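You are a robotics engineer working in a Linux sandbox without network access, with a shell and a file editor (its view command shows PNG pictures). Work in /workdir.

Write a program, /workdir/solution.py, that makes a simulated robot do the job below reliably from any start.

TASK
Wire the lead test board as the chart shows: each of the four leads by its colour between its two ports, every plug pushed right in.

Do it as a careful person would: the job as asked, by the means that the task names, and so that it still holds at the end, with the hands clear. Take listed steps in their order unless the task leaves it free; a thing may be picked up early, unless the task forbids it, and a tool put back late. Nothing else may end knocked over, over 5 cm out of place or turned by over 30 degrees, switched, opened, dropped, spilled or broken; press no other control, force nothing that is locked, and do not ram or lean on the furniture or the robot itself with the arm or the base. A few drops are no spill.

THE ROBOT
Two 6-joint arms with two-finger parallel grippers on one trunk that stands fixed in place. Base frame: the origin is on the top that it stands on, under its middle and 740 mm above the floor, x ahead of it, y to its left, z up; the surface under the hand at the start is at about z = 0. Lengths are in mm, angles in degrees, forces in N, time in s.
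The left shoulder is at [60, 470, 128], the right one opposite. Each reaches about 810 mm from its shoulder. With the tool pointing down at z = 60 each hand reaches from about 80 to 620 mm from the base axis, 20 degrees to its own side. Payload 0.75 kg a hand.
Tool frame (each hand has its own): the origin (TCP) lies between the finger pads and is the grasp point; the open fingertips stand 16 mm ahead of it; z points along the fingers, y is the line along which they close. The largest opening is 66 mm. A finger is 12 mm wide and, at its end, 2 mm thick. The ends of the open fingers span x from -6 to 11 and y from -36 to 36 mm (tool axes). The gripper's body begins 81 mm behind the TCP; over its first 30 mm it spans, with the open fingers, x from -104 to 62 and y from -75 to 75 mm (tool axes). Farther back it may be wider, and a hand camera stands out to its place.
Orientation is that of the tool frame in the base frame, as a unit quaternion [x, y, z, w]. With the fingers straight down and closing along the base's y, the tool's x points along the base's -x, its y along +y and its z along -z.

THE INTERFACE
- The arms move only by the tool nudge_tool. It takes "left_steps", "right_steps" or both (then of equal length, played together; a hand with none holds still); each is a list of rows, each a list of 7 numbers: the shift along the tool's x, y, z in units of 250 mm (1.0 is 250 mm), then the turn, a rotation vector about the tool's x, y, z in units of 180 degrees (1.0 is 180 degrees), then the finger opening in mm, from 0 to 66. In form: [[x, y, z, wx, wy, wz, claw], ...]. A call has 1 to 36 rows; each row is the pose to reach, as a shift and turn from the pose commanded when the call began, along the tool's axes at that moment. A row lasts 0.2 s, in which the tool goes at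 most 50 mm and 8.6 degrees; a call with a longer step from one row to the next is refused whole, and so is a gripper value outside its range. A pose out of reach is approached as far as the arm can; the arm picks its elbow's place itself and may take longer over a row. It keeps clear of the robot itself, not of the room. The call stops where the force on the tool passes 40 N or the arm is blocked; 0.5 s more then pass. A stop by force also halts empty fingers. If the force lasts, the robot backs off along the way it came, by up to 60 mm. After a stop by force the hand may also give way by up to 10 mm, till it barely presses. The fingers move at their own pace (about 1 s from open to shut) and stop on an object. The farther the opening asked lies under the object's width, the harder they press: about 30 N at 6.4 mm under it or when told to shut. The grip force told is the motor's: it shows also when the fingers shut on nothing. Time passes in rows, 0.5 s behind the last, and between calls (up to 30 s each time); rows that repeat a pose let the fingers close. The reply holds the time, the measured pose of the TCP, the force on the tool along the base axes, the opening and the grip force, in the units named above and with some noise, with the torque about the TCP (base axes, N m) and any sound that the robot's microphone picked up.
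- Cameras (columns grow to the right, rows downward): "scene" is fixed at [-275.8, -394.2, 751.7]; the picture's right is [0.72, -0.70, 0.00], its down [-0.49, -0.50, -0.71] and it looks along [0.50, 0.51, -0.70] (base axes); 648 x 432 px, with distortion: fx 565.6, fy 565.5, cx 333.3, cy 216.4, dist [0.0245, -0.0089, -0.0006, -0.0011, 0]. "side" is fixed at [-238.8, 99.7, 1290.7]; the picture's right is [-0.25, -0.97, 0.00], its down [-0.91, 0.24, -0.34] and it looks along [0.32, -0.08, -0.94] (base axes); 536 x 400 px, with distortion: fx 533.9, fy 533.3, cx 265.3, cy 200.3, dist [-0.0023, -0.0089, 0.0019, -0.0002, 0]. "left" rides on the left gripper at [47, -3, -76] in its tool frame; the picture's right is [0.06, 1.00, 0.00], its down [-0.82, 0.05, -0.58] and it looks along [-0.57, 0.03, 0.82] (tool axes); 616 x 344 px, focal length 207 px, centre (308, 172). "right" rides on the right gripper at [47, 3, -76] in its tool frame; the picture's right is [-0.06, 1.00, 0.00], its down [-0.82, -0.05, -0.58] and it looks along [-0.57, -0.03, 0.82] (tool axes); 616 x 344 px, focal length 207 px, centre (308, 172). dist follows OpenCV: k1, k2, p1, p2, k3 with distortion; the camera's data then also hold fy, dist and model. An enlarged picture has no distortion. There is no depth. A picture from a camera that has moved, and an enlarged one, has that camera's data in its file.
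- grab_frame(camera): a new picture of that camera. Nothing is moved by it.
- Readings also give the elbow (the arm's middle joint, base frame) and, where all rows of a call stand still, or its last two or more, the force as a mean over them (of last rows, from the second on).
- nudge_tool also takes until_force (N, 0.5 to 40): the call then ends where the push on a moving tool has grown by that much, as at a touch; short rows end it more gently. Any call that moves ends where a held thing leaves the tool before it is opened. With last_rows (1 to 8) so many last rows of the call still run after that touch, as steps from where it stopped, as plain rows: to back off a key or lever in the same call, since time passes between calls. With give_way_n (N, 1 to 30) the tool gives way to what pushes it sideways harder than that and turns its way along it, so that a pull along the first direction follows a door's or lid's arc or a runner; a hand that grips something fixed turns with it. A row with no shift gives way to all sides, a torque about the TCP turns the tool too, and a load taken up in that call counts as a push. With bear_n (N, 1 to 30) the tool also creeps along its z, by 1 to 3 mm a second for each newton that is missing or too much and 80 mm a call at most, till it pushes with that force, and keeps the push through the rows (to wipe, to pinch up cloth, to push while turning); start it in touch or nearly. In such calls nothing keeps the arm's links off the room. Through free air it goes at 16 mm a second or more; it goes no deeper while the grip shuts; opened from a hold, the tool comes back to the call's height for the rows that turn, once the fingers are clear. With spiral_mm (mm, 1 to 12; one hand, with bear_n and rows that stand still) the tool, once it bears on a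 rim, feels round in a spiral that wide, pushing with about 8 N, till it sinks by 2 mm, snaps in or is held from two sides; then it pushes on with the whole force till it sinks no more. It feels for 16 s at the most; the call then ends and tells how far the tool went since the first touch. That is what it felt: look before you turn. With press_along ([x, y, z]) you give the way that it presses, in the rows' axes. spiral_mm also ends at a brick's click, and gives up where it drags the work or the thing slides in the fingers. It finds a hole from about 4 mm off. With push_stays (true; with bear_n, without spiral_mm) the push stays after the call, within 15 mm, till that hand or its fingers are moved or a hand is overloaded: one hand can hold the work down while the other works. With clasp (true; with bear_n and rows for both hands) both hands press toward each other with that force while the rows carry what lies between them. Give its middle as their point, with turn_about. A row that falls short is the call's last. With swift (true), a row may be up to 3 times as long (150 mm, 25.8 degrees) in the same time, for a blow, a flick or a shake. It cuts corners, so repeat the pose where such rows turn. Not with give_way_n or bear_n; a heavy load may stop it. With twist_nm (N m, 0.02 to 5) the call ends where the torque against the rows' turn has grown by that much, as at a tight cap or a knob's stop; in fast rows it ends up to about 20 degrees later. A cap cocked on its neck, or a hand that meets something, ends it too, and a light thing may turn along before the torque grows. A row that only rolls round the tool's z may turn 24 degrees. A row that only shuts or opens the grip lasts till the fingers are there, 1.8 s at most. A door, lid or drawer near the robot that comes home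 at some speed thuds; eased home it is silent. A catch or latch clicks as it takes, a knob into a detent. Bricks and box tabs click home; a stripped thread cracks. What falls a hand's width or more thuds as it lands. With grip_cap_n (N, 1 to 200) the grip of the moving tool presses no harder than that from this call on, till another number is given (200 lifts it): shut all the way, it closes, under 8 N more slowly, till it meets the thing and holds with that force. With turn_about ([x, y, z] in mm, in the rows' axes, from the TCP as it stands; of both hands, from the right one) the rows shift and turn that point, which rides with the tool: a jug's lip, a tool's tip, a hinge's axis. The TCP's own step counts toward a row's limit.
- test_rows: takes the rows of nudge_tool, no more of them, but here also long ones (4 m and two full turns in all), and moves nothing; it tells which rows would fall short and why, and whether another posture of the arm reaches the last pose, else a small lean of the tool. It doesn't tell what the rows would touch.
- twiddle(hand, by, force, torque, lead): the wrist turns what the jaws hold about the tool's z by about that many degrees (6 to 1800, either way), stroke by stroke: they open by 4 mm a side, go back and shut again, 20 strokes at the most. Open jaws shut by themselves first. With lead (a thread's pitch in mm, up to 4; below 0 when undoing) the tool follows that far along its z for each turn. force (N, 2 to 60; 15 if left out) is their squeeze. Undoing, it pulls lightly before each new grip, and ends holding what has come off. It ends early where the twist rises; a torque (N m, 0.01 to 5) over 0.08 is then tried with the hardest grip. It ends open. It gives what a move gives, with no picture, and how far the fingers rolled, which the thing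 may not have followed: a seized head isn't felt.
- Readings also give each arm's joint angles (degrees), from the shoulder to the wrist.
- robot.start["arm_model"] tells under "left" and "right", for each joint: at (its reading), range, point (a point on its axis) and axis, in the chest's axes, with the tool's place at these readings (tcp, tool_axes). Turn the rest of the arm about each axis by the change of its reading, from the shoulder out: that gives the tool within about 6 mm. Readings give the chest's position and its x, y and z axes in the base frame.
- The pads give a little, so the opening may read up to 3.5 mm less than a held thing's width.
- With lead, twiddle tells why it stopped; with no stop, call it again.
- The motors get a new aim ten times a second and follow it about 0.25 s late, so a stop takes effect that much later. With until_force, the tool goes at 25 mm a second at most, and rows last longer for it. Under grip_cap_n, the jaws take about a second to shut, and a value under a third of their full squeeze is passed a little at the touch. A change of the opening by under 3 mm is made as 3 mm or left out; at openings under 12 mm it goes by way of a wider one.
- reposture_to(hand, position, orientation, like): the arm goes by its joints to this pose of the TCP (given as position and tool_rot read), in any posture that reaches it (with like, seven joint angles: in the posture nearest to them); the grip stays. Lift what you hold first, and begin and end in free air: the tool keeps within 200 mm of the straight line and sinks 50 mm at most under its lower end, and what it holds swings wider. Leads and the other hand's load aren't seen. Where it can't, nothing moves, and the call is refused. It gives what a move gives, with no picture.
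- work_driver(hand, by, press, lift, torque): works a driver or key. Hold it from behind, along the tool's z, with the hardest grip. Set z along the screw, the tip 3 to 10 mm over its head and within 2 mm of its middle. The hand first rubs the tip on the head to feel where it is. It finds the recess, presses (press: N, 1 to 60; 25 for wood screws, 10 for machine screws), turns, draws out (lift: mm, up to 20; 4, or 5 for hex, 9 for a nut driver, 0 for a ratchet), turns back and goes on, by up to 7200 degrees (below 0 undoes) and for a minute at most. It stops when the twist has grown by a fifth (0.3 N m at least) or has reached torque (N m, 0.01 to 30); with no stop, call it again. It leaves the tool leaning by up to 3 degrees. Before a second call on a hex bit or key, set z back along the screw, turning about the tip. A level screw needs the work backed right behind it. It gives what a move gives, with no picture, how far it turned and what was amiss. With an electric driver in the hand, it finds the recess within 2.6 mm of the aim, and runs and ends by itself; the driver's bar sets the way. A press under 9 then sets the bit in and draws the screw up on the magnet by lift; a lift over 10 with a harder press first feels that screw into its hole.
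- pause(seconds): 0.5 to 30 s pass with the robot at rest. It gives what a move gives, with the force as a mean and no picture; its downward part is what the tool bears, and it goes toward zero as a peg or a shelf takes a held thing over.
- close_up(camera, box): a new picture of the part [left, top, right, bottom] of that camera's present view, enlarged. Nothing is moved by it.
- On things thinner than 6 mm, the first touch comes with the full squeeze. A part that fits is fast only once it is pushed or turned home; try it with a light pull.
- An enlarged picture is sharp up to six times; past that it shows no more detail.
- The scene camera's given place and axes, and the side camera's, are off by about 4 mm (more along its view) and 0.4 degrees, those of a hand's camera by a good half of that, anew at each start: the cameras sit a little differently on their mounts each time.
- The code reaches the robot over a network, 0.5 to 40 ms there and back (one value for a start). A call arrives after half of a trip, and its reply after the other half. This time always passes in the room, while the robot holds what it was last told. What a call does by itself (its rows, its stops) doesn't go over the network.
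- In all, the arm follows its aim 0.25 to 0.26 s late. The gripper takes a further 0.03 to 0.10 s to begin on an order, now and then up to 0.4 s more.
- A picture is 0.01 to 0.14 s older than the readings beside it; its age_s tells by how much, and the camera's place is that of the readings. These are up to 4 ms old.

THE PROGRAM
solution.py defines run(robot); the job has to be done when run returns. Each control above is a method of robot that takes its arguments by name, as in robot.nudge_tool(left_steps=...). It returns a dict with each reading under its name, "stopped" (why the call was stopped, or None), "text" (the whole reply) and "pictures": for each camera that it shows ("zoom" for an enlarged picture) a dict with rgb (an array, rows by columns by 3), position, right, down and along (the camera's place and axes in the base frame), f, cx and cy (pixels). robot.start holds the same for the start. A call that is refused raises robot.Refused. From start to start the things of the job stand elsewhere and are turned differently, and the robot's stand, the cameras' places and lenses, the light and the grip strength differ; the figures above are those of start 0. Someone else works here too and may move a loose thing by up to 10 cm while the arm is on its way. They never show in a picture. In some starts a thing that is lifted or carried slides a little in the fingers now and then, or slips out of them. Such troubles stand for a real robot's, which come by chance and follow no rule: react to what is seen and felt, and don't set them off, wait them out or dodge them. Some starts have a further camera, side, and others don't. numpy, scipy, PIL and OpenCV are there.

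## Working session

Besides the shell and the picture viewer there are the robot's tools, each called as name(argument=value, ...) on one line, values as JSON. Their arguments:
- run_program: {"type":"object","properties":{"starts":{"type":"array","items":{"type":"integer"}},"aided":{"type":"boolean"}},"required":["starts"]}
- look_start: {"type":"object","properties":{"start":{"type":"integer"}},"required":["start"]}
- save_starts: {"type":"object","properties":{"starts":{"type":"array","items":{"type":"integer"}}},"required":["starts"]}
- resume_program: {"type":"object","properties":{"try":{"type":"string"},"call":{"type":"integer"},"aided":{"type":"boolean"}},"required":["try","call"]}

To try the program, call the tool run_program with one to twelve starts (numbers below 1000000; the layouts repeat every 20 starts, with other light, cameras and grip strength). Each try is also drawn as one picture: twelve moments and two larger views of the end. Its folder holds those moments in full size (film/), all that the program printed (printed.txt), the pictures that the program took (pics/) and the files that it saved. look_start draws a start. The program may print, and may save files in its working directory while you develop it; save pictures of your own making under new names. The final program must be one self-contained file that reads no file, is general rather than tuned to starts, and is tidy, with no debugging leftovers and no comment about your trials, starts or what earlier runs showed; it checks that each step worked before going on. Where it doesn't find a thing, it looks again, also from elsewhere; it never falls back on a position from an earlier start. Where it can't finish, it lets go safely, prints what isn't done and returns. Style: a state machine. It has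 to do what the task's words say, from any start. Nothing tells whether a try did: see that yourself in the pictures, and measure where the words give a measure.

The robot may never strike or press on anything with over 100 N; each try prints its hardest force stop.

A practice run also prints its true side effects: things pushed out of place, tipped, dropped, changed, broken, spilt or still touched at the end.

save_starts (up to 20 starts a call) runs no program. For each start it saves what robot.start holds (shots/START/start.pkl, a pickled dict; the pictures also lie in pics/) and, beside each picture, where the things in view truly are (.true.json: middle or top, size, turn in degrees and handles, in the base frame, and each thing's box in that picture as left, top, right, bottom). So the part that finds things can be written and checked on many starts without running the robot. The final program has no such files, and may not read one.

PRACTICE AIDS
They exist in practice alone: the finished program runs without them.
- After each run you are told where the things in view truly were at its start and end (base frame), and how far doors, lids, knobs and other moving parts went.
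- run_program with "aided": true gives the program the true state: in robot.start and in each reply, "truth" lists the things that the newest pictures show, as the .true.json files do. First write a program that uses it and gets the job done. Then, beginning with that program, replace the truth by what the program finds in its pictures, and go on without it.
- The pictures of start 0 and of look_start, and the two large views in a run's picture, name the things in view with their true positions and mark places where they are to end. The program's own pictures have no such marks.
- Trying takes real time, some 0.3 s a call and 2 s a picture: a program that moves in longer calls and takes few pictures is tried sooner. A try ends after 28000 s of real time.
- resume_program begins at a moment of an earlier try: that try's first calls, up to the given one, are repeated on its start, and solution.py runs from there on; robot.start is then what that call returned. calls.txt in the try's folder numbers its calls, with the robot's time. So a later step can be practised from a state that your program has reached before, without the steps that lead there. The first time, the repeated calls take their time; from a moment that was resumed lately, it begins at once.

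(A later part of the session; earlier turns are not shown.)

```bash
cd /workdir/dev; cat p_head.py p_geom.py p_fit.py p_board.py p_plug.py
```

```text
"""Wires the lead test board as its chart shows.

The board, the plugs and the fingers are measured by fitting their outlines to pictures. One hand
holds the board down while the other pushes a plug home. A plug that its hand can't bring to the
port is set down within the other hand's reach. The class Job at the end is the state machine.
"""
import copy
import itertools
import math
from collections import Counter, namedtuple
from enum import Enum

import cv2
import numpy as np
from scipy.spatial.transform import Rotation

PIXEL_SHIFT = -0.5      # pixel centres lie at half numbers in the cameras' data


# ---------------------------------------------------------------- rigid motions

def rot(axis, angle):
    """Rotation matrix about coordinate axis 0, 1 or 2 (radians)."""
    c, s = math.cos(angle), math.sin(angle)
    return np.array([[[1, 0, 0], [0, c, -s], [0, s, c]],
                     [[c, 0, s], [0, 1, 0], [-s, 0, c]],
                     [[c, -s, 0], [s, c, 0], [0, 0, 1]]][axis], float)


def frame(position=(0, 0, 0), rotation=np.eye(3)):
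    pose = np.eye(4)
    pose[:3, :3], pose[:3, 3] = rotation, position
    return pose


def inv(pose):
    return frame(-pose[:3, :3].T @ pose[:3, 3], pose[:3, :3].T)


def apply(pose, points):
    return np.asarray(points, float) @ pose[:3, :3].T + pose[:3, 3]


def lifted(pose, height):
    return frame((0, 0, height)) @ pose


def distance(first, second):
    return np.linalg.norm(first[:3, 3] - second[:3, 3])


def small(step):
    """The motion for a 6-vector of shift and rotation vector."""
    return frame(step[:3], cv2.Rodrigues(np.array(step[3:], float))[0])


def step_of(pose):
    return np.r_[pose[:3, 3], Rotation.from_matrix(pose[:3, :3]).as_rotvec()]


def adjoint(pose):
    """Carries a small step from a frame into the frame that `pose` is given in."""
    r, (x, y, z) = pose[:3, :3], pose[:3, 3]
    return np.block([[r, np.array([[0, -z, y], [z, 0, -x], [-y, x, 0]]) @ r], [np.zeros((3, 3)), r]])


def spread(shift, turn):
    """Square root of a covariance, from standard deviations in mm and degrees."""
    return np.diag(np.r_[np.broadcast_to(shift, 3), np.radians(np.broadcast_to(turn, 3))].astype(float))


def root(covariance):
    values, vectors = np.linalg.eigh(covariance)
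    return vectors * np.sqrt(np.maximum(values, 0))


def unit(vectors):
    return vectors / np.maximum(np.linalg.norm(vectors, axis=-1, keepdims=True), 1e-9)


def heading(pose):
    return math.atan2(pose[1, 0], pose[0, 0])


def wrap(angle):
    return (angle + np.pi) % (2 * np.pi) - np.pi


# ---------------------------------------------------------------- pictures and outline fitting

STEP, BRIGHT, DARK, LINE = range(4)     # any colour step, brighter inside, darker inside, thin dark line


class Picture:
    """A camera picture with its lens; `hidden` marks the pixels that are not to be used."""

    def __init__(self, data):
        self.rgb = np.asarray(data["rgb"])
        self.height, self.width = self.rgb.shape[:2]
        self.focal = np.array([data["f"], data.get("fy") or data["f"]], float)
        self.centre = np.array([data["cx"], data["cy"]], float) + PIXEL_SHIFT
        self.dist = data.get("dist")
        axes = np.column_stack([data["right"], data["down"], data["along"]])
        self.pose = frame(data["position"], Rotation.from_matrix(axes).as_matrix())
        self.hidden = np.zeros((self.height, self.width), np.uint8)
        self.smooth = cv2.GaussianBlur(self.rgb.astype(np.float32), (0, 0), 0.7)
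        self.log = np.log(self.smooth + 25)

    def project(self, points):
        flat = points[..., :2] / np.maximum(points[..., 2:], 1e-3)
        if self.dist is not None:
            k1, k2, p1, p2 = self.dist[:4]
            x, y = np.clip(flat[..., 0], -1.2, 1.2), np.clip(flat[..., 1], -1.2, 1.2)
            rr = x * x + y * y
            flat = flat + np.stack([x * rr * (k1 + k2 * rr) + 2 * p1 * x * y + p2 * (rr + 2 * x * x),
                                    y * rr * (k1 + k2 * rr) + 2 * p2 * x * y + p1 * (rr + 2 * y * y)], -1)
        return flat * self.focal + self.centre

    def sample(self, image, pixels, outside=0):
        pixels = np.clip(pixels, -1e4, 1e4).astype(np.float32)
        return cv2.remap(image, pixels[..., 0], pixels[..., 1], cv2.INTER_LINEAR,
                         borderMode=cv2.BORDER_CONSTANT, borderValue=outside)

    def shows(self, pixels):
        return self.sample(self.hidden, pixels, outside=255) == 0


class Outline:
    """Points on visible edges, with the way along the edge, the way outward, its kind and its slack in mm."""

    def __init__(self, parts):
        parts = [p for p in parts if len(p[0])] or [(np.zeros((0, 3)), [0, 0, 1], [0, 0, 1], STEP, 1)]
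        self.point, self.along, self.out = (
            np.vstack([np.broadcast_to(p[i], p[0].shape) for p in parts]).astype(float) for i in range(3))
        self.kind, self.slack = (np.concatenate([np.full(len(p[0]), p[i]) for p in parts]) for i in (3, 4))

    def keep(self, mask):
        self.__dict__ = {name: value[mask] for name, value in self.__dict__.items()}
        return self

    def join(self, other):
        self.__dict__ = {name: np.concatenate([value, other.__dict__[name]]) for name, value in self.__dict__.items()}
        return self


def line_points(start, end, count):
    share = (np.arange(count)[:, None] + 0.5) / count
    return np.asarray(start, float) * (1 - share) + np.asarray(end, float) * share


def box_outline(low, high, radius, eye, gap, kind, slack, creases=False):
    """The silhouette of a box with rounded edges as seen from `eye`."""
    low, high, axes = np.asarray(low) + radius, np.asarray(high) - radius, np.eye(3)
    parts = []
    for a, (b, c) in enumerate(((1, 2), (0, 2), (0, 1))):
        for side_b, side_c in ((-1, -1), (-1, 1), (1, -1), (1, 1)):
            start = low.copy()
            start[b], start[c] = (high if side_b > 0 else low)[b], (high if side_c > 0 else low)[c]
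            toward = (eye - start) * (1 - axes[a])
            facing = int(side_b * toward[b] > radius) + int(side_c * toward[c] > radius)
            corner = unit(side_b * axes[b] + side_c * axes[c])
            length = high[a] - low[a]
            points = line_points(start, start + length * axes[a], max(2, round(length / gap)))
            if facing == 1:
                out = unit(np.cross(axes[a], toward))
                out *= np.sign(out @ corner)
                parts.append((points + radius * out, axes[a], out, kind, slack))
            elif facing == 2 and creases:
                parts.append((points + radius * corner, axes[a], np.cross(axes[a], toward), STEP, 3 * slack))
    return parts


def sight_meets_box(points, eye, low, high, upto=np.inf):
    """Whether the sight line through each point meets the box; with upto=1, before it gets to the point."""
    ray = points - eye
    ray = np.where(np.abs(ray) < 1e-9, 1e-9, ray)
    first, second = (np.asarray(low) - eye) / ray, (np.asarray(high) - eye) / ray
    enter, leave = np.minimum(first, second).max(1), np.maximum(first, second).min(1)
    return (enter < leave) & (enter < upto) & (leave > 0)


class Profiles:
    """Edge strength across each outline point, and how a step of the pose shifts the point (in pixels)."""

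    def __init__(self, picture, pose, outline, basis, sigmas, tint):
        seen = apply(pose, outline.point)
        pixel = picture.project(seen)
        usable = (seen[:, 2] > 15) & (picture.shows(pixel[None])[0] if len(seen) else False)
        self.count = int(np.sum(usable))
        if not self.count:
            return
        self.outline, seen, pixel = outline.keep(usable), seen[usable], pixel[usable]
        along = unit(picture.project(seen + 0.1 * outline.along @ pose[:3, :3].T) - pixel)
        out = picture.project(seen + 0.1 * unit(outline.out) @ pose[:3, :3].T) - pixel
        normal = along[:, ::-1] * [1, -1]
        normal *= np.where((normal * out).sum(1, keepdims=True) < 0, -1, 1)
        scale = picture.focal[0] / seen[:, 2:]
        push = scale * np.c_[normal, -(normal * seen[:, :2]).sum(1) / seen[:, 2]]
        self.pixel, self.normal, self.jacobian = pixel, normal, np.c_[push, np.cross(seen, push)]
        self.sigma = np.hypot(0.35, outline.slack * scale[:, 0])
        doubt = np.linalg.norm(self.jacobian @ basis, axis=1)
        self.reach = int(np.clip(sigmas * np.percentile(doubt, 80) + 4, 5, 160))
        grid = pixel[:, None] + np.arange(-self.reach, self.reach + 1)[:, None] * normal[:, None]
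        image = picture.log if tint is None else tint
        values = sum(picture.sample(image, grid + k * along[:, None]) for k in (-1.2, 0, 1.2)) / 3
        self.strength = self.edge_strength(values, outline.kind[:, None], scale)
        clear = picture.shows(grid).astype(np.uint8)
        self.strength *= cv2.erode(clear, np.ones((1, 7), np.uint8), borderValue=0)

    @staticmethod
    def edge_strength(values, kind, scale):
        fall = np.roll(values, 1, 1) - np.roll(values, -1, 1)
        if values.ndim == 2:
            return np.maximum(fall, 0).astype(np.float32)
        grey, width = values.mean(2), int(np.clip(0.5 * np.median(scale), 2, 4))
        line = np.minimum(np.roll(grey, width, 1), np.roll(grey, -width, 1)) - grey
        strength = np.select([kind == STEP, kind == BRIGHT, kind == DARK],
                             [np.sqrt((fall ** 2).mean(2) + 3 * fall.var(2)), fall.mean(2), -fall.mean(2)], 1.5 * line)
        return np.maximum(strength, 0).astype(np.float32)

    def evidence(self, shifts, blur):
        """Summed edge evidence for each column of pixel shifts."""
        level = self.strength ** 2 / (self.strength ** 2 + 0.09 ** 2)
        level = cv2.dilate(level, np.ones((1, 2 * int(blur) + 1), np.uint8))
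        level = cv2.GaussianBlur(level, (2 * int(2 * blur) + 3, 1), blur)
        level -= level.mean(1, keepdims=True) * 0.7
        level[:, [0, -1]] = 0
        index = np.clip(np.rint(shifts).astype(int) + self.reach, 0, 2 * self.reach)
        return np.take_along_axis(level, index, 1).sum(0)

    def peaks(self, expected, slack):
        """The likeliest edge near each expected shift: its place and its strength."""
        s, rows = self.strength, np.arange(self.count)
        before, after = np.roll(s, 1, 1), np.roll(s, -1, 1)
        distance = np.arange(-self.reach, self.reach + 1) - expected[:, None]
        merit = s * ((s >= before) & (s > after)) * np.exp(-0.5 * (distance / (slack + self.sigma[:, None])) ** 2)
        best = merit.argmax(1)
        left, top, right = before[rows, best], s[rows, best], after[rows, best]
        place = best - self.reach + 0.5 * (left - right) / np.minimum(left - 2 * top + right, -1e-6)
        return place, np.where(merit[rows, best] > 0.004, top, 0)


class Fit:
    """Fits a model's outline to pictures taken from one place.

    `pose` (model in camera) is the guess, and the columns of `basis` are one standard deviation
    of its error as steps in the camera's frame. `model(eye, picture)` gives the outline.
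    """

    def __init__(self, pictures, model, pose, basis, tints=None):
        self.pictures, self.model, self.guess, self.basis = pictures, model, pose, basis
        self.tints = tints or [None] * len(pictures)
        self.pose, self.state, self.doubt = pose, np.zeros(basis.shape[1]), np.eye(basis.shape[1])
        self.support, self.merit, self.matched, self.information = 0.0, 0.0, 0, np.zeros((6, 6))
        random = np.random.default_rng(0)
        for narrowing in (1.0, 0.35):
            self.search(random, narrowing)
        for slack in (2.5, 1.2, 0.8):
            self.refine(slack)
        self.covariance = basis @ self.doubt @ basis.T
        self.surprise = float(np.linalg.norm(self.state))

    def measure(self, basis):
        eye = inv(self.pose)[:3, 3]
        found = (Profiles(picture, self.pose, self.model(eye, picture), basis, 3, tint)
                 for picture, tint in zip(self.pictures, self.tints))
        return [profiles for profiles in found if profiles.count]

    def move_to(self, state):
        self.state, self.pose = state, small(self.basis @ state) @ self.guess

    def search(self, random, narrowing):
        """Annealed random search for the pose whose outline meets most edges."""
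        sets = self.measure(self.basis * narrowing)
        if not sets:
            return
        gains = [s.jacobian @ self.basis for s in sets]
        size = len(self.state)
        cloud = 1.3 * narrowing * random.standard_normal((2500, size))
        cloud[0] = 0
        weight = 0.003 * sum(s.count for s in sets)
        for stage in range(6):
            shifts = [gain @ cloud.T for gain in gains]
            blurs = [max(0.8, 0.07 * 0.6 ** stage * s.reach) for s in sets]
            score = sum(s.evidence(shift, blur) for s, shift, blur in zip(sets, shifts, blurs))
            best = cloud[np.argsort(weight * ((cloud + self.state) ** 2).sum(1) - score)[:40]]
            jitter = np.linalg.cholesky(0.3 * np.cov(best.T) + (0.1 * narrowing * 0.6 ** stage) ** 2 * np.eye(size))
            parents = best[(40 * random.random(900) ** 2).astype(int)]
            cloud = np.vstack([best, parents + random.standard_normal((900, size)) @ jitter.T])
        self.move_to(self.state + best[0])

    def refine(self, slack):
        """Robust least squares on the nearest edges."""
        self.sets = self.measure(self.basis * 0.02)
        if not self.sets:
            self.support, self.merit, self.matched = 0.0, 0.0, 0
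            return
        jacobian, sigma = np.vstack([s.jacobian for s in self.sets]), np.concatenate([s.sigma for s in self.sets])
        gain, change = jacobian @ self.basis, np.zeros(len(self.state))
        for _ in range(5):
            place, strength = np.hstack([s.peaks(s.jacobian @ self.basis @ change, slack) for s in self.sets])
            miss = (place - gain @ change) / (sigma + 0.4 * slack)
            trust = strength ** 2 / (strength ** 2 + 0.05 ** 2) / (1 + 0.5 * miss ** 2) ** 2
            weight = 0.25 * trust / sigma ** 2
            self.doubt = np.linalg.inv((gain.T * weight) @ gain + np.eye(len(change)))
            change = self.doubt @ (gain.T @ (weight * place) - self.state)
        self.information, self.good = (jacobian.T * weight) @ jacobian, trust > 0.25
        self.matched, self.support, self.merit = int(self.good.sum()), float(self.good.mean()), float(trust.mean())
        self.move_to(self.state + change)


# ---------------------------------------------------------------- the test board
# Board frame: origin under the board's middle, x toward the devices, y to the left, z up.

BOARD_HALF, BOARD_TOP = (155.0, 370.0), 8.0
FACE_X, PORT_Z, PORT_PITCH = 70.0, 40.0, 54.0

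Device = namedtuple("Device", "name y width top depth ports")
Port = namedtuple("Port", "name kind y device")
DEVICES = (Device("METER", 245.3, 98.6, 92.9, 69, (("IN", "narrow"), ("OUT", "wide"))),
           Device("POWER PACK", 90.1, 138.5, 102.7, 74, (("OUT A", "wide"), ("OUT B", "wide"))),
           Device("PHONE DOCK", -80, 119.4, 83.3, 74, (("POWER", "barrel"), ("AUDIO", "jack"))),
           Device("SPEAKER", -245.2, 128.6, 138, 75, (("POWER", "narrow"), ("AUX", "jack"))))
PORTS = [Port(f"{device.name} {name}", kind, device.y + side * PORT_PITCH / 2, device)
         for device in DEVICES for side, (name, kind) in zip((1, -1), device.ports)]
OPENINGS = {"wide": (13.1, 5.4), "narrow": (9.5, 3.5), "barrel": (6.2,), "jack": (4.2,)}
HOUSINGS = [(np.array([FACE_X, d.y - d.width / 2, BOARD_TOP]), np.array([FACE_X + d.depth, d.y + d.width / 2, d.top]))
            for d in DEVICES]
DOCK_PAD, DOCK_REST = ((83.1, -34, 83.3), (83.1, -126, 83.3)), ((112, -120, 70), (140, -40, 122))


def seat(port):
    """The pose of a plug that is right in."""
    return frame((FACE_X, port.y, PORT_Z))


def panel_outline(y, z, size, corner, gap, kind, slack):
    """A rectangle (width, height) or a circle (diameter,) on the devices' front plane."""
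    if len(size) == 1:
        count = max(4, round(math.pi * size[0] / gap))
        angle = (np.arange(count) + 0.5) * 2 * np.pi / count
        out = np.c_[0 * angle, np.cos(angle), np.sin(angle)]
        return [(np.array([FACE_X, y, z]) + out * size[0] / 2, np.cross([1, 0, 0], out), out, kind, slack)]
    parts = []
    for along, out, length, distance in (([0, 1, 0], [0, 0, 1], *size), ([0, 0, 1], [0, 1, 0], *size[::-1])):
        half = np.multiply(along, length / 2 - corner)
        for way in (np.array(out), -np.array(out)):
            middle = np.array([FACE_X, y, z]) + way * distance / 2
            count = max(1, round((length - 2 * corner) / gap))
            parts.append((line_points(middle - half, middle + half, count), along, way, kind, slack))
    return parts


def board_outline(eye, picture):
    """The board's rim, the housings, and what is printed on their fronts."""
    parts = []
    for index, (device, (low, high)) in enumerate(zip(DEVICES, HOUSINGS)):
        pixel = np.linalg.norm(eye - [FACE_X, device.y, PORT_Z]) / picture.focal[0]
        parts += box_outline(low, high, 3.5, eye, max(3.0, 7 * pixel), STEP, 0.5)
        if eye[0] > FACE_X - 10:
            continue
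        gap = max(0.9, 3.5 * pixel)
        for port in PORTS[2 * index:2 * index + 2]:
            if device.name != "PHONE DOCK":
                parts += panel_outline(port.y, PORT_Z, (22.6, 14.7), 3, 1.3 * gap, BRIGHT, 0.12)
            elif pixel < 0.45:
                parts += panel_outline(port.y, PORT_Z, (22.4, 14.4), 3, 1.3 * gap, LINE, 0.08)
            parts += panel_outline(port.y, PORT_Z, OPENINGS[port.kind], 0.7, gap, DARK, 0.08)
        if device.name == "METER":
            parts += panel_outline(device.y, 77.1, (72.5, 20.4), 3, 2.5 * gap, BRIGHT, 0.15)
        if device.name == "PHONE DOCK" and eye[2] > device.top + 5:
            parts.append((line_points(*DOCK_PAD, round(25 / gap)), [0, 1, 0], [-1, 0, -0.3], DARK, 0.2))
        if device.name == "POWER PACK":
            for lamp in range(4):
                parts += panel_outline(device.y + 16 * (lamp - 1.5), 83.5, (5.3,), 0, 2 * gap, BRIGHT, 0.15)
    x, y = BOARD_HALF
    for way in (1, -1):
        parts.append((line_points((way * x, -y, BOARD_TOP), (way * x, y, BOARD_TOP), 70), [0, 1, 0], [way, 0, 0], STEP, 0.6))
        parts.append((line_points((-x, way * y, BOARD_TOP), (x, way * y, BOARD_TOP), 30), [1, 0, 0], [0, way, 0], STEP, 0.6))
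    outline = Outline(parts)
    in_shade = (outline.point[:, 2] < BOARD_TOP + 4) & (np.abs(outline.point[:, 0] - 110) < 43) & (np.abs(outline.point[:, 1]) < 330)
    outline.slack[in_shade] = 2.5
    hidden = sight_meets_box(outline.point, eye, *DOCK_REST, upto=1)
    for low, high in HOUSINGS:
        hidden |= sight_meets_box(outline.point, eye, low + 1.7, high - 1.7, upto=1)
    return outline.keep(~hidden)


def find_board(picture):
    """Searches the table in front of the robot; gives the board's pose in the base frame and the fit."""
    fits = []
    for x in range(230, 430, 60):
        for y in range(-180, 181, 60):
            pose = inv(picture.pose) @ frame((x, y, 0))
            fits.append(Fit([picture], board_outline, pose, adjoint(pose) @ spread((24, 24, 4), (0.3, 0.3, 3))))
    fits.sort(key=lambda fit: -fit.matched)
    fits = [Fit([picture], board_outline, fit.pose, adjoint(fit.pose) @ spread(6, (0.4, 0.4, 1.5))) for fit in fits[:4]]
    best = max(fits, key=lambda fit: fit.matched)
    pose = picture.pose @ best.pose
    return frame((*pose[:2, 3], 0), rot(2, heading(pose))), best


# ---------------------------------------------------------------- plugs
# Plug frame: origin where the metal tip leaves the body, x along the tip, z up when it lies flat.

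Shape = namedtuple("Shape", "width height body tip tip_width round")
SHAPES = {"wide": Shape(17.0, 10.0, 30.0, 9.0, 12.0, False),
          "narrow": Shape(14.0, 10.0, 26.0, 6.0, 8.4, False),
          "barrel": Shape(12.0, 12.0, 30.0, 10.0, 5.5, True),
          "jack": Shape(12.0, 12.0, 28.0, 14.0, 3.5, True)}
SLEEVE_LENGTH, SLEEVE_RADII, CORD_RADIUS, EDGE_RADIUS, ROUND_REAR = 10.0, (3.4, 2.4), 1.8, 1.6, 0.8
COLOURS = ("red", "yellow", "blue", "green")


def chroma(rgb, colour):
    """How far each pixel leans toward one lead colour, in grey levels."""
    r, g, b = (rgb[..., i].astype(np.float32) for i in range(3))
    return {"red": lambda: r - np.maximum(g, b) - np.maximum(g - b, b - g),
            "yellow": lambda: np.minimum(r, 1.25 * g) - b - np.maximum(g - r, 0),
            "blue": lambda: b - np.maximum(r, g) - 0.5 * np.maximum(r - g, 0),
            "green": lambda: g - np.maximum(r, b) - 0.5 * np.maximum(b - r - 30, 0)}[colour]()


def tint(picture, colour):
    """About 1 on the lead's colour, lit or shaded, and 0 elsewhere."""
    return np.maximum(chroma(picture.smooth, colour), 0) * 2.5 / (picture.smooth.max(2) + 90)


def cone_outline(rear, front, radii, eye, gap, slack, rims=(False, False)):
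    """The silhouette of a cone along x; `rims` asks for the arcs at its rear and front."""
    bearing, distance = math.atan2(eye[2], eye[1]), math.hypot(eye[1], eye[2])
    slope = (radii[1] - radii[0]) / (front - rear)
    graze = math.acos(np.clip((radii[0] + slope * (eye[0] - rear)) / distance, -1, 1))
    parts = []
    for angle in (bearing + graze, bearing - graze):
        out = np.array([0, math.cos(angle), math.sin(angle)])
        start, end = np.array([rear, 0, 0]) + radii[0] * out, np.array([front, 0, 0]) + radii[1] * out
        parts.append((line_points(start, end, max(2, round((front - rear) / gap))), end - start, out, STEP, slack))
    for wanted, x, radius, way in zip(rims, (rear, front), radii, (-1, 1)):
        if wanted:
            faces_eye = way * (eye[0] - x) > 0
            angle = bearing + faces_eye * np.pi + np.linspace(-1.15, 1.15, max(3, round(2.6 * radius / gap)))
            out = np.c_[0 * angle, np.cos(angle), np.sin(angle)]
            parts.append((np.array([x, 0, 0]) + radius * out, np.cross([1, 0, 0], out), out + [3 * way, 0, 0], STEP, slack))
    return parts


def plug_outline(shape):
    """The model function for the coloured parts of a plug: its body and its sleeve."""
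    low = np.array([-shape.body, -shape.width / 2, -shape.height / 2])
    high = np.array([0, shape.width / 2, shape.height / 2])

    def model(eye, picture):
        gap = max(0.6, 3.5 * np.linalg.norm(eye) / picture.focal[0])
        if shape.round:
            radius = shape.width / 2 - 0.1
            body = Outline(cone_outline(ROUND_REAR - shape.body, 0, (radius, radius), eye, gap, 0.1, (True, True)))
        else:
            body = Outline(box_outline(low, high, EDGE_RADIUS, eye, gap, STEP, 0.1))
        sleeve = Outline(cone_outline(-shape.body - SLEEVE_LENGTH, -shape.body, SLEEVE_RADII[::-1], eye, gap, 0.15))
        body.keep(~sight_meets_box(body.point, eye, (-shape.body - 40, -3.5, -3.5), (-shape.body, 3.5, 3.5)))
        sleeve.keep(~sight_meets_box(sleeve.point, eye, low - 0.5, high + 0.5))
        return body.join(sleeve)
    return model
```

```bash
cd /workdir/dev; cat p_arm.py p_see.py
```

```text
# ---------------------------------------------------------------- one arm with its camera
# Hand frame: the tool frame as the camera sees the fingers.

JOINT_AXES = (2, 1, 1, 0, 1, 0)
LAST_LINK_TO_TOOL = np.array([[0, 0, 1.0], [0, 1, 0], [-1, 0, 0]])
DOWN = np.diag([-1.0, 1, -1])
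FINGER_END, FINGER_NEAR, FINGER_FAR = 16.0, 8.2, -1.8       # corners of a fingertip in the hand frame
FINGER_BULGE = np.array([[18, 23, -31], [29.5, 22, -48], [29.5, 25, -52], [26, 27.5, -55.5], [21, 27.5, -60], [16, 29, -73]])
FINGERTIP = np.array([FINGER_NEAR, 0, FINGER_END])
FULL_OPENING, TRAVEL_HEIGHT = 66.0, 85.0
JOINT_STIFFNESS = 1000 * np.array([150, 170, 230, 54, 80, 10.0])        # N mm for each radian
POSE_NOISE = spread(0.25, 0.08) ** 2


def finger_corners(opening, side):
    """Up the far edge, the tip's far and near corner, its outer corner, up the outer edge, and the knuckle."""
    corners = np.array([[-14.4, 3.45, -20], [FINGER_FAR, 0, FINGER_END], [FINGER_NEAR, 0, FINGER_END],
                        [FINGER_NEAR, 1.7, FINGER_END], [12.4, 11.0, -5], [12.9, 12.2, -7.5]])
    return (corners + [0, opening / 2, 0]) * [1, side, 1]


def finger_outline(opening):
    parts = []
    for side in (1, -1):
        far_up, far, near, outer, outer_up, _ = finger_corners(opening, side)
        parts += [(line_points(near, far, 10)[1:-1], far - near, [0, -side, 0], DARK, 0.05),
                  (line_points(far, far_up, 17)[1:], far_up - far, [0, -side, 0], DARK, 0.05),
                  (line_points(outer, outer_up, 17)[1:], outer_up - outer, [0.8, 0, 0.6], DARK, 0.05)]
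    return Outline(parts)


def hand_rotation(yaw, tilt):
    """Fingers down, leaning by `tilt` toward the heading `yaw`; the camera looks the same way."""
    return rot(2, yaw) @ rot(1, -tilt) @ DOWN


def hand_pose(x, y, z, yaw, tilt):
    """A pose of the hand on the board; the angles are in degrees."""
    return frame((x, y, z), hand_rotation(math.radians(yaw), math.radians(tilt)))


class Arm:
    """Knows where its camera truly is on the board, and moves frames that ride with that camera.

    The readings are corrected by a model (joint offsets, their drift with posture, the camera's
    mount, the board's place) that is refitted to every picture of the board. The commands lead the
    aim by the sag and the friction band of each joint.
    """

    def __init__(self, rig, side, share):
        self.rig, self.side, self.share, self.board = rig, side, share, rig.board
        self.sign = 1 if side == "left" else -1
        start = rig.robot.start
        points = np.array(start["arm_model"][side]["point"])
        self.shoulder = points[1] + start["chest position"]
        upper, fore, hand = np.linalg.norm(np.diff([*points[[1, 3, 5]], start["arm_model"][side]["tcp"]], axis=0), axis=1)
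        self.links = (0, upper, fore, 0, 0, hand)
        tool = self.read_pose(start)
        self.mount = inv(tool) @ Picture(start["pictures"][side]).pose
        self.hand = inv(self.mount)                     # the hand in the camera's frame
        self.joints = self.solve(tool)
        self.home = self.solve(frame((self.board[0, 3] - 40, 100 * self.sign, 50), hand_rotation(0, 0.3)))
        self.slack = np.zeros(6)                        # where each command lies in its friction band, -1 to 1
        self.command = self.joints + self.lead(self.joints, self.slack)
        self.opening = self.width = start[f"{side}_gripper_width"]

    # -- kinematics

    def read_pose(self, reply):
        return frame(reply[f"{self.side}_position"], Rotation.from_quat(reply[f"{self.side}_tool_rot"]).as_matrix())

    def chain(self, joints):
        """The tool's pose and each joint's twist, in the base frame."""
        rotation, position, points, axes = np.eye(3), self.shoulder, [], []
        for angle, axis, length in zip(joints, JOINT_AXES, self.links):
            points.append(position)
            axes.append(rotation[:, axis])
            rotation = rotation @ rot(axis, angle)
            position = position + rotation[:, 0] * length
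        return frame(position, rotation @ LAST_LINK_TO_TOOL), np.c_[np.cross(points, axes), axes].T

    def solve(self, tool):
        _, upper, fore, _, _, hand = self.links
        wrist = tool[:3, 3] - hand * tool[:3, 2] - self.shoulder
        elbow = math.acos(np.clip((wrist @ wrist - upper ** 2 - fore ** 2) / (2 * upper * fore), -1, 1))
        waist = math.atan2(wrist[1], wrist[0])
        shoulder = -math.atan2(wrist[2], math.hypot(*wrist[:2])) - math.atan2(fore * math.sin(elbow), upper + fore * math.cos(elbow))
        rest = (rot(2, waist) @ rot(1, shoulder + elbow)).T @ tool[:3, :3] @ LAST_LINK_TO_TOOL.T
        return np.array([waist, shoulder, elbow, math.atan2(rest[1, 0], -rest[2, 0]),
                         math.acos(np.clip(rest[0, 0], -1, 1)), math.atan2(rest[0, 1], rest[0, 2])])

    @staticmethod
    def margin(joints):
        """Degrees to the nearest end of the joint ranges that the arm works well in."""
        _, shoulder, elbow, roll, bend, spin = np.degrees(joints)
        return min(-11 - shoulder, elbow - 16, 155 - elbow, 110 - abs(roll), bend - 18, 123 - bend, 168 - abs(spin))

    # -- where the camera truly is

    @property
    def error(self):
        return self.rig.error[self.share]

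    def offsets(self, joints):
        return self.error[:6] + self.error[6:42].reshape(6, 6) @ (joints - self.home)

    def board_in_base(self):
        return self.board @ small(self.error[48:])

    def camera(self, joints=None, with_gain=False):
        """The camera in the board frame; `with_gain` adds how the model's errors move it."""
        joints = self.joints if joints is None else joints
        tool, twists = self.chain(joints + self.offsets(joints))
        in_base = tool @ self.mount @ small(self.error[42:48])
        pose = inv(self.board_in_base()) @ in_base
        if not with_gain:
            return pose
        twists = adjoint(inv(in_base)) @ twists
        return pose, np.c_[twists, np.kron(twists, joints - self.home), np.eye(6), -adjoint(inv(pose))]

    def joints_for(self, pose, part):
        """The readings at which `part` (given in the camera's frame) has this pose on the board."""
        in_base = self.board_in_base() @ pose @ inv(part)
        true = self.solve(in_base @ inv(self.mount @ small(self.error[42:48])))
        return true - self.offsets(true - self.offsets(true))

    def where(self, part):
        return self.camera() @ part

    def camera_spread(self):
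        gain = self.camera(with_gain=True)[1]
        return root(2 * gain @ self.rig.doubt[self.share, self.share] @ gain.T + 4 * POSE_NOISE)

    # -- pictures

    def picture(self, around=None, zoom=1.0, mask_fingers=True):
        """A picture of the hand's camera; with `zoom`, enlarged round a point given in the camera's frame."""
        if zoom == 1:
            data = self.rig.robot.grab_frame(camera=self.side)["pictures"][self.side]
        else:
            lens = self.rig.robot.start["pictures"][self.side]
            size = np.array(lens["rgb"].shape[1::-1])
            half = size / zoom / 2
            middle = np.clip(around[:2] / max(around[2], 1) * lens["f"] + [lens["cx"], lens["cy"]], half, size - half)
            data = self.rig.robot.close_up(camera=self.side, box=np.r_[middle - half, middle + half].tolist())["pictures"]["zoom"]
        picture = Picture(data)
        if mask_fingers:
            self.mask_fingers(picture)
        return picture

    def mask_fingers(self, picture):
        for side in (1, -1):
            far_up, far, near, outer, _, knuckle = finger_corners(self.width, side)
            bulge = (FINGER_BULGE + [0, self.width / 2, 0]) * [1, side, 1]
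            pixels = picture.project(apply(self.hand, [far + 2.1 * (far_up - far), far, near, outer, knuckle, *bulge]))
            cv2.fillPoly(picture.hidden, [np.rint(pixels).astype(np.int32)], 255)

    def see_board(self, pictures, least=25):
        """Fits the board to the pictures and learns from it, also if it has slid; None if it isn't made out."""
        pose, own = inv(self.camera()), self.camera_spread()
        fit = Fit(pictures, board_outline, pose, own)
        if fit.support < 0.75 or fit.surprise > 3.5:
            loose = Fit(pictures, board_outline, pose, np.c_[own, adjoint(pose) @ spread((8, 8, 0), (0, 0, 1.5))])
            better = loose.matched > 1.15 * fit.matched or (loose.matched > 0.9 * fit.matched and fit.surprise > 3.5)
            if better and loose.support > 0.7 and loose.matched >= least:
                self.rig.loosen(8, 1.5)
                fit = loose
        if fit.matched < least or fit.support < 0.55 or fit.surprise > 6:
            return None
        self.rig.learn(self, fit)
        return fit

    def see_fingers(self):
        """Measures where the open fingers stand in the camera's frame."""
        picture = self.picture(apply(self.hand, [3, 0, 8]), 3.0, mask_fingers=False)
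        fit = Fit([picture], lambda *_: finger_outline(self.width), self.hand, adjoint(self.hand) @ spread(2.5, 0.05))
        if fit.support < 0.75:
            return False
        self.hand = fit.pose
        return True

    # -- motion

    def lead(self, joints, slack):
        """How far the command must lie ahead of each joint, for gravity and for friction."""
        tool, twists = self.chain(joints)
        lever = -(twists[2] + np.cross(twists[3:].T, tool[:3, 3])[:, 2]) / 500
        fore = self.links[2] * math.cos(joints[1] + joints[2]) / 500
        shoulder, elbow = (lever[1] + fore + self.links[1] * math.cos(joints[1]) / 500) / 2, (lever[2] + fore) / 2
        sag = [0, 0.17 - 1.57 * shoulder, 0.4 - 1.36 * elbow, -1.08 * lever[3], 0.08 - 0.92 * lever[4], 0]
        band = [0.16, 0.3 + 0.83 * shoulder, 0.42, 0.13, 0.19, 0.17]
        return np.radians(sag + slack * np.array(band))

    def note(self, reply, command=None, touching=False):
        """Takes in a reading. In free air the command is reckoned anew from where the joints stand."""
        joints, command = self.solve(self.read_pose(reply)), self.command if command is None else command
        band = self.lead(joints, 1) - self.lead(joints, 0)
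        moved, slack = joints - self.joints, (command - joints - self.lead(joints, 0)) / band
        slid = (np.abs(moved) > np.radians(0.12)) & (moved * slack > 0) & (np.abs(command - self.command) > 1e-6)
        self.slack = np.where(slid, np.sign(moved), np.clip(slack, -1, 1))
        self.joints, self.width = joints, reply[f"{self.side}_gripper_width"]
        self.command = command if touching else joints + self.lead(joints, self.slack)

    def course(self, goals, part, pace):
        """Joint readings along straight lines through the goals; headings turn the way that the wrist allows."""
        here, path = self.where(part), [self.joints]
        board = self.board_in_base()
        for goal in goals:
            turns = []
            for pose in (here, goal):
                hand = board[:3, :3] @ pose[:3, :3] @ part[:3, :3].T @ self.hand[:3, :3]
                outward = apply(board, pose[:3, 3]) - self.shoulder
                bearing = math.atan2(outward[1], outward[0])
                turns.append(bearing + wrap(math.atan2(-hand[0, 1], hand[1, 1]) - bearing))
            turn = turns[1] - turns[0]
            rest = step_of(frame(rotation=here[:3, :3].T @ rot(2, -turn) @ goal[:3, :3]))
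            shift = goal[:3, 3] - here[:3, 3]
            count = math.ceil(max(np.linalg.norm(shift), 230 * (abs(turn) + np.linalg.norm(rest)), 0.01) / pace)
            for share in np.arange(1, count + 1) / count:
                rotation = rot(2, share * turn) @ here[:3, :3] @ small(share * rest)[:3, :3]
                path.append(self.joints_for(frame(here[:3, 3] + share * shift, rotation), part))
            here = goal

    def send(self, commands, opening=None, touching=False):
        """Sends joint commands as rows of tool steps; False if the robot stopped the move."""
        self.opening = self.opening if opening is None else opening
        steps, last = [], self.command
        for command in commands:
            step = step_of(inv(self.chain(last)[0]) @ self.chain(command)[0])
            count = math.ceil(max(np.linalg.norm(step[:3]) / 44, np.degrees(np.linalg.norm(step[3:])) / 7.8, 1e-3))
            steps += [last + (command - last) * share for share in np.arange(1, count + 1) / count]
            last = command
        for first in range(0, len(steps), 36):
            chunk, origin = steps[first:first + 36], inv(self.chain(self.command)[0])
            rows = [[*(step_of(origin @ self.chain(step)[0]) / ([250] * 3 + [np.pi] * 3)).tolist(), float(self.opening)]
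                    for step in chunk]
            reply = self.rig.robot.nudge_tool(**{f"{self.side}_steps": rows})
            self.rig.note(reply, self, chunk[-1], touching)
            if reply["stopped"]:
                self.command, self.slack = self.joints, np.zeros(6)
                return False
        return True

    def move(self, goals, part, pace=22.0, opening=None):
        """Carries `part` through the goals at `pace` mm a row; tells whether it got there."""
        path, commands, slack = self.course(goals, part, pace), [], self.slack
        for index in range(1, len(path)):
            way = path[min(index + 1, len(path) - 1)] - path[max(index - 3, 0)]
            slack = np.where(np.abs(way) > np.radians(0.05), np.sign(way), slack)
            commands.append(path[index] + self.lead(path[index], slack))
        return self.send(commands + commands[-1:], opening) and distance(self.where(part), goals[-1]) < 12

    def travel(self, goal, part, opening=None):
        """Goes up clear of the plugs and cords, across, and down to the goal."""
        goals = [lifted(pose, TRAVEL_HEIGHT - pose[2, 3]) for pose in (self.where(part), goal) if pose[2, 3] < TRAVEL_HEIGHT]
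        return self.move(goals + [goal], part, opening=opening) or self.move([goal], part)

    def settle(self, goal, part, within, tries=2):
        for _ in range(tries):
            if distance(self.where(part), goal) > within:
                self.move([goal], part, pace=4.0)

    def press(self, goal, part, force):
        """Goes to the goal in one stroke, and winds the soft joints up to bear there with this force (board axes)."""
        path = self.course([goal], part, 4.0)
        way = path[-1] - path[0]
        slack = np.sign(way) * (np.abs(way) > np.radians(0.05))
        commands = [joints + self.lead(joints, slack) for joints in path]
        tool, twists = self.chain(path[-1])
        force = self.board[:3, :3] @ force
        last = commands[-1] + twists.T @ np.r_[force, np.cross((tool @ self.mount @ part)[:3, 3], force)] / JOINT_STIFFNESS
        commands = [self.command] + commands[1:-1]
        return self.send(commands[1:] + [(commands[-1] + last) / 2, last], touching=True)

    def grip(self, opening):
        return self.send([self.command] * 6, opening, touching=True)

    @property
    def force(self):
        return np.array(self.rig.reply[f"{self.side}_force"])


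class Rig:
    """The robot with its two arms and the error model of their readings."""

    def __init__(self, robot, board):
        self.robot, self.reply, self.board, self.snaps = robot, robot.start, board, 0
        each = np.r_[np.radians([2.0] * 6 + [0.35] * 36), np.diag(spread(2.2, 0.3)), np.diag(spread(2, 0.25))]
        self.error, self.doubt, self.sightings = np.zeros(108), np.diag(np.tile(each, 2) ** 2), []
        self.loosen(7, 0.7)
        self.arms = [Arm(self, "left", slice(0, 54)), Arm(self, "right", slice(54, 108))]

    def loosen(self, shift, turn, step=np.zeros(6)):
        """Allows for the board having slid by `step`, give or take `shift` mm and `turn` degrees."""
        both = np.vstack([np.zeros((48, 6)), np.eye(6)] * 2)
        slide = both @ spread((shift, shift, 0), (0, 0, turn))
        self.error, self.doubt = self.error + both @ step, self.doubt + slide @ slide.T
        self.prior, self.sightings = (self.error, np.linalg.inv(self.doubt)), []

    def learn(self, arm, fit):
        """Refits the error model to all sightings since the board last slid, this one included."""
        information = fit.information @ np.linalg.inv(np.eye(6) + POSE_NOISE @ fit.information)
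        self.sightings.append([arm, arm.joints, fit.pose, information, 1.0])
        for _ in range(2):
            normal, pull = self.prior[1].copy(), self.prior[1] @ (self.prior[0] - self.error)
            for sighting in self.sightings:
                arm, joints, seen, information, trust = sighting
                pose, gain = arm.camera(joints, with_gain=True)
                miss = -step_of(seen @ pose)
                normal[arm.share, arm.share] += trust * gain.T @ information @ gain
                pull[arm.share] += trust * gain.T @ information @ miss
                if sighting is not self.sightings[-1]:
                    sighting[4] = 1 / (1 + miss @ information @ miss / 25)
            self.doubt = np.linalg.inv(normal)
            self.error = self.error + self.doubt @ pull

    def note(self, reply, mover=None, command=None, touching=False):
        self.reply, self.snaps = reply, self.snaps + ("snap" in reply["text"])
        for arm in self.arms:
            arm.note(reply, *((command, touching) if arm is mover else (None, True)))

    def other(self, arm):
        return self.arms[arm is self.arms[0]]


# ---------------------------------------------------------------- finding plugs

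Plug = namedtuple("Plug", "colour kind pose")
LEAD_LEVELS = {"red": 0.45, "yellow": 0.9, "blue": 0.35, "green": 0.35}     # the least tint of a plug; wood has less
PLAN = np.mgrid[-270:75, -430:430].astype(np.float32)      # x and y of a map of the ground, 1 mm a cell


def hide_plug(picture, shape, pose):
    """Keeps a plug, given in the camera's frame, out of further fits."""
    for ends, width, height in (((-shape.body - SLEEVE_LENGTH, 0), shape.width, shape.height + 0.5),
                                ((0, shape.tip), shape.tip_width + 0.6, 5.0)):
        corners = apply(pose, [[x, y * width / 2, z * height / 2] for x in ends for y in (-1, 1) for z in (-1, 1)])
        if corners[:, 2].min() > 15:
            cv2.fillConvexPoly(picture.hidden, cv2.convexHull(picture.project(corners).astype(np.int32)), 255)


def plan_view(picture, camera):
    """The pixel of each map cell, and whether the picture shows that cell well: near, and not at a slant."""
    cells = np.stack([*PLAN, np.full_like(PLAN[0], BOARD_TOP + 6)], -1)
    seen = apply(inv(camera), cells)
    pixels, far = picture.project(seen), np.linalg.norm(seen, axis=-1)
    steep = camera[2, 3] - BOARD_TOP > 0.5 * far
    return pixels, steep & (seen[..., 2] > 20) & (far < 1.5 * picture.focal[0]) & picture.shows(pixels)


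def thick_patches(mask, radius):
    """The cells of each patch of the mask that a disc of this radius fits round."""
    core = cv2.distanceTransform(mask.astype(np.uint8), cv2.DIST_L2, 5) > radius
    count, labels, stats, _ = cv2.connectedComponentsWithStats(core.astype(np.uint8))
    return [np.argwhere(labels[y:y + h, x:x + w] == label) + (y, x) for label, (x, y, w, h, _) in enumerate(stats) if label]


def lying_pose(shape, x, y, yaw):
    """A plug that lies flat, with the middle of its body at x, y."""
    ground = BOARD_TOP if abs(x) < BOARD_HALF[0] and abs(y) < BOARD_HALF[1] else 0
    return frame((x, y, ground + shape.height / 2), rot(2, yaw)) @ frame((shape.body / 2, 0, 0))


def middle(plug):
    return apply(plug.pose, [-SHAPES[plug.kind].body / 2, 0, 0])


def body_spread(shape, pose, shift, turn):
    """A spread about the middle of the plug's body, along its axes, as steps in the frame that `pose` is given in."""
    return adjoint(pose @ frame((-shape.body / 2, 0, 0))) @ spread(shift, turn)


def fit_plug(picture, colour, shape, pose, basis):
    return Fit([picture], plug_outline(shape), pose, basis, [tint(picture, colour)])


def plug_places(mask):
    """Places (x, y, heading) where a map of one lead's colour has something thicker than a cord."""
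    places = []
    for cells in thick_patches(mask, 3.8):
        if 30 < len(cells) < 1100:
            x, y = cells.mean(0) + PLAN[:, 0, 0]
            along = np.linalg.eigh(np.cov(cells.T))[1][:, 1]
            places.append((x, y, math.atan2(along[1], along[0])))
    return places


def identify_plug(picture, camera, colour, kinds, place):
    """Tries each kind of plug, both ways round, at this place; None if none of them fits."""
    best, best_merit, level = None, 0.6, tint(picture, colour)
    for kind, turn in itertools.product(kinds, (0, np.pi)):
        shape = SHAPES[kind]
        pose = inv(camera) @ lying_pose(shape, *place[:2], place[2] + turn)
        for shift, angle in (((3, 3, 1.2), (6, 2, 14)), ((1, 1, 0.5), (2, 1, 4))):
            fit = Fit([picture], plug_outline(shape), pose, body_spread(shape, pose, shift, angle), [level])
            pose = fit.pose
        axis = [[x, 0, 0] for x in (-shape.body - 8, -shape.body / 2, 6)]
        pixels = picture.project(apply(pose, axis))[None]
        sleeve, body, tip = picture.sample(level, pixels)[0] / LEAD_LEVELS[colour]
        merit = fit.merit + 0.1 * np.clip(sleeve - tip, -1, 1)
        if merit > best_merit and body > 0.8 and picture.shows(pixels)[0, :2].all():
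            found = Plug(colour, kind, camera @ pose)
            best, best_merit = found._replace(pose=lying_pose(shape, *middle(found)[:2], heading(found.pose))), merit
    return best


# ---------------------------------------------------------------- the chart

CHART_ZONE = np.array([[x, y, z] for x, z in ((220, 60), (380, 260)) for y in (-260, 290)], float)


def read_chart(picture, camera):
    """The colours of the row of plug symbols, one for each port from left to right; None if it isn't made out."""
    scale = picture.focal[0] / apply(inv(camera), CHART_ZONE.mean(0))[2]
    masks = {colour: tint(picture, colour) > 0.4 for colour in COLOURS}
    rightward = unit(np.diff(picture.project(apply(inv(camera), CHART_ZONE[[1, 0]])), axis=0)[0])
    for radius in (3.6, 3.1, 4.2, 2.7):
        symbols = [(cells.mean(0)[::-1], colour) for colour in COLOURS for cells in thick_patches(masks[colour], radius * scale)
                   if 12 < len(cells) / scale ** 2 < 400]
        spots = np.array([spot for spot, _ in symbols])
        for first, last in itertools.permutations(spots, 2):
            way, length = unit(last - first), np.linalg.norm(last - first)
            if way @ rightward < 0.9 or not 230 < length / scale < 450:
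                continue
            along, aside = (spots - first) @ way, (spots - first) @ [-way[1], way[0]]
            row = [symbols[i][1] for i in np.argsort(along) if abs(aside[i]) < 6 * scale and -1 < along[i] < length + 1]
            if sorted(row) == sorted(2 * COLOURS):
                return row
    return None
```

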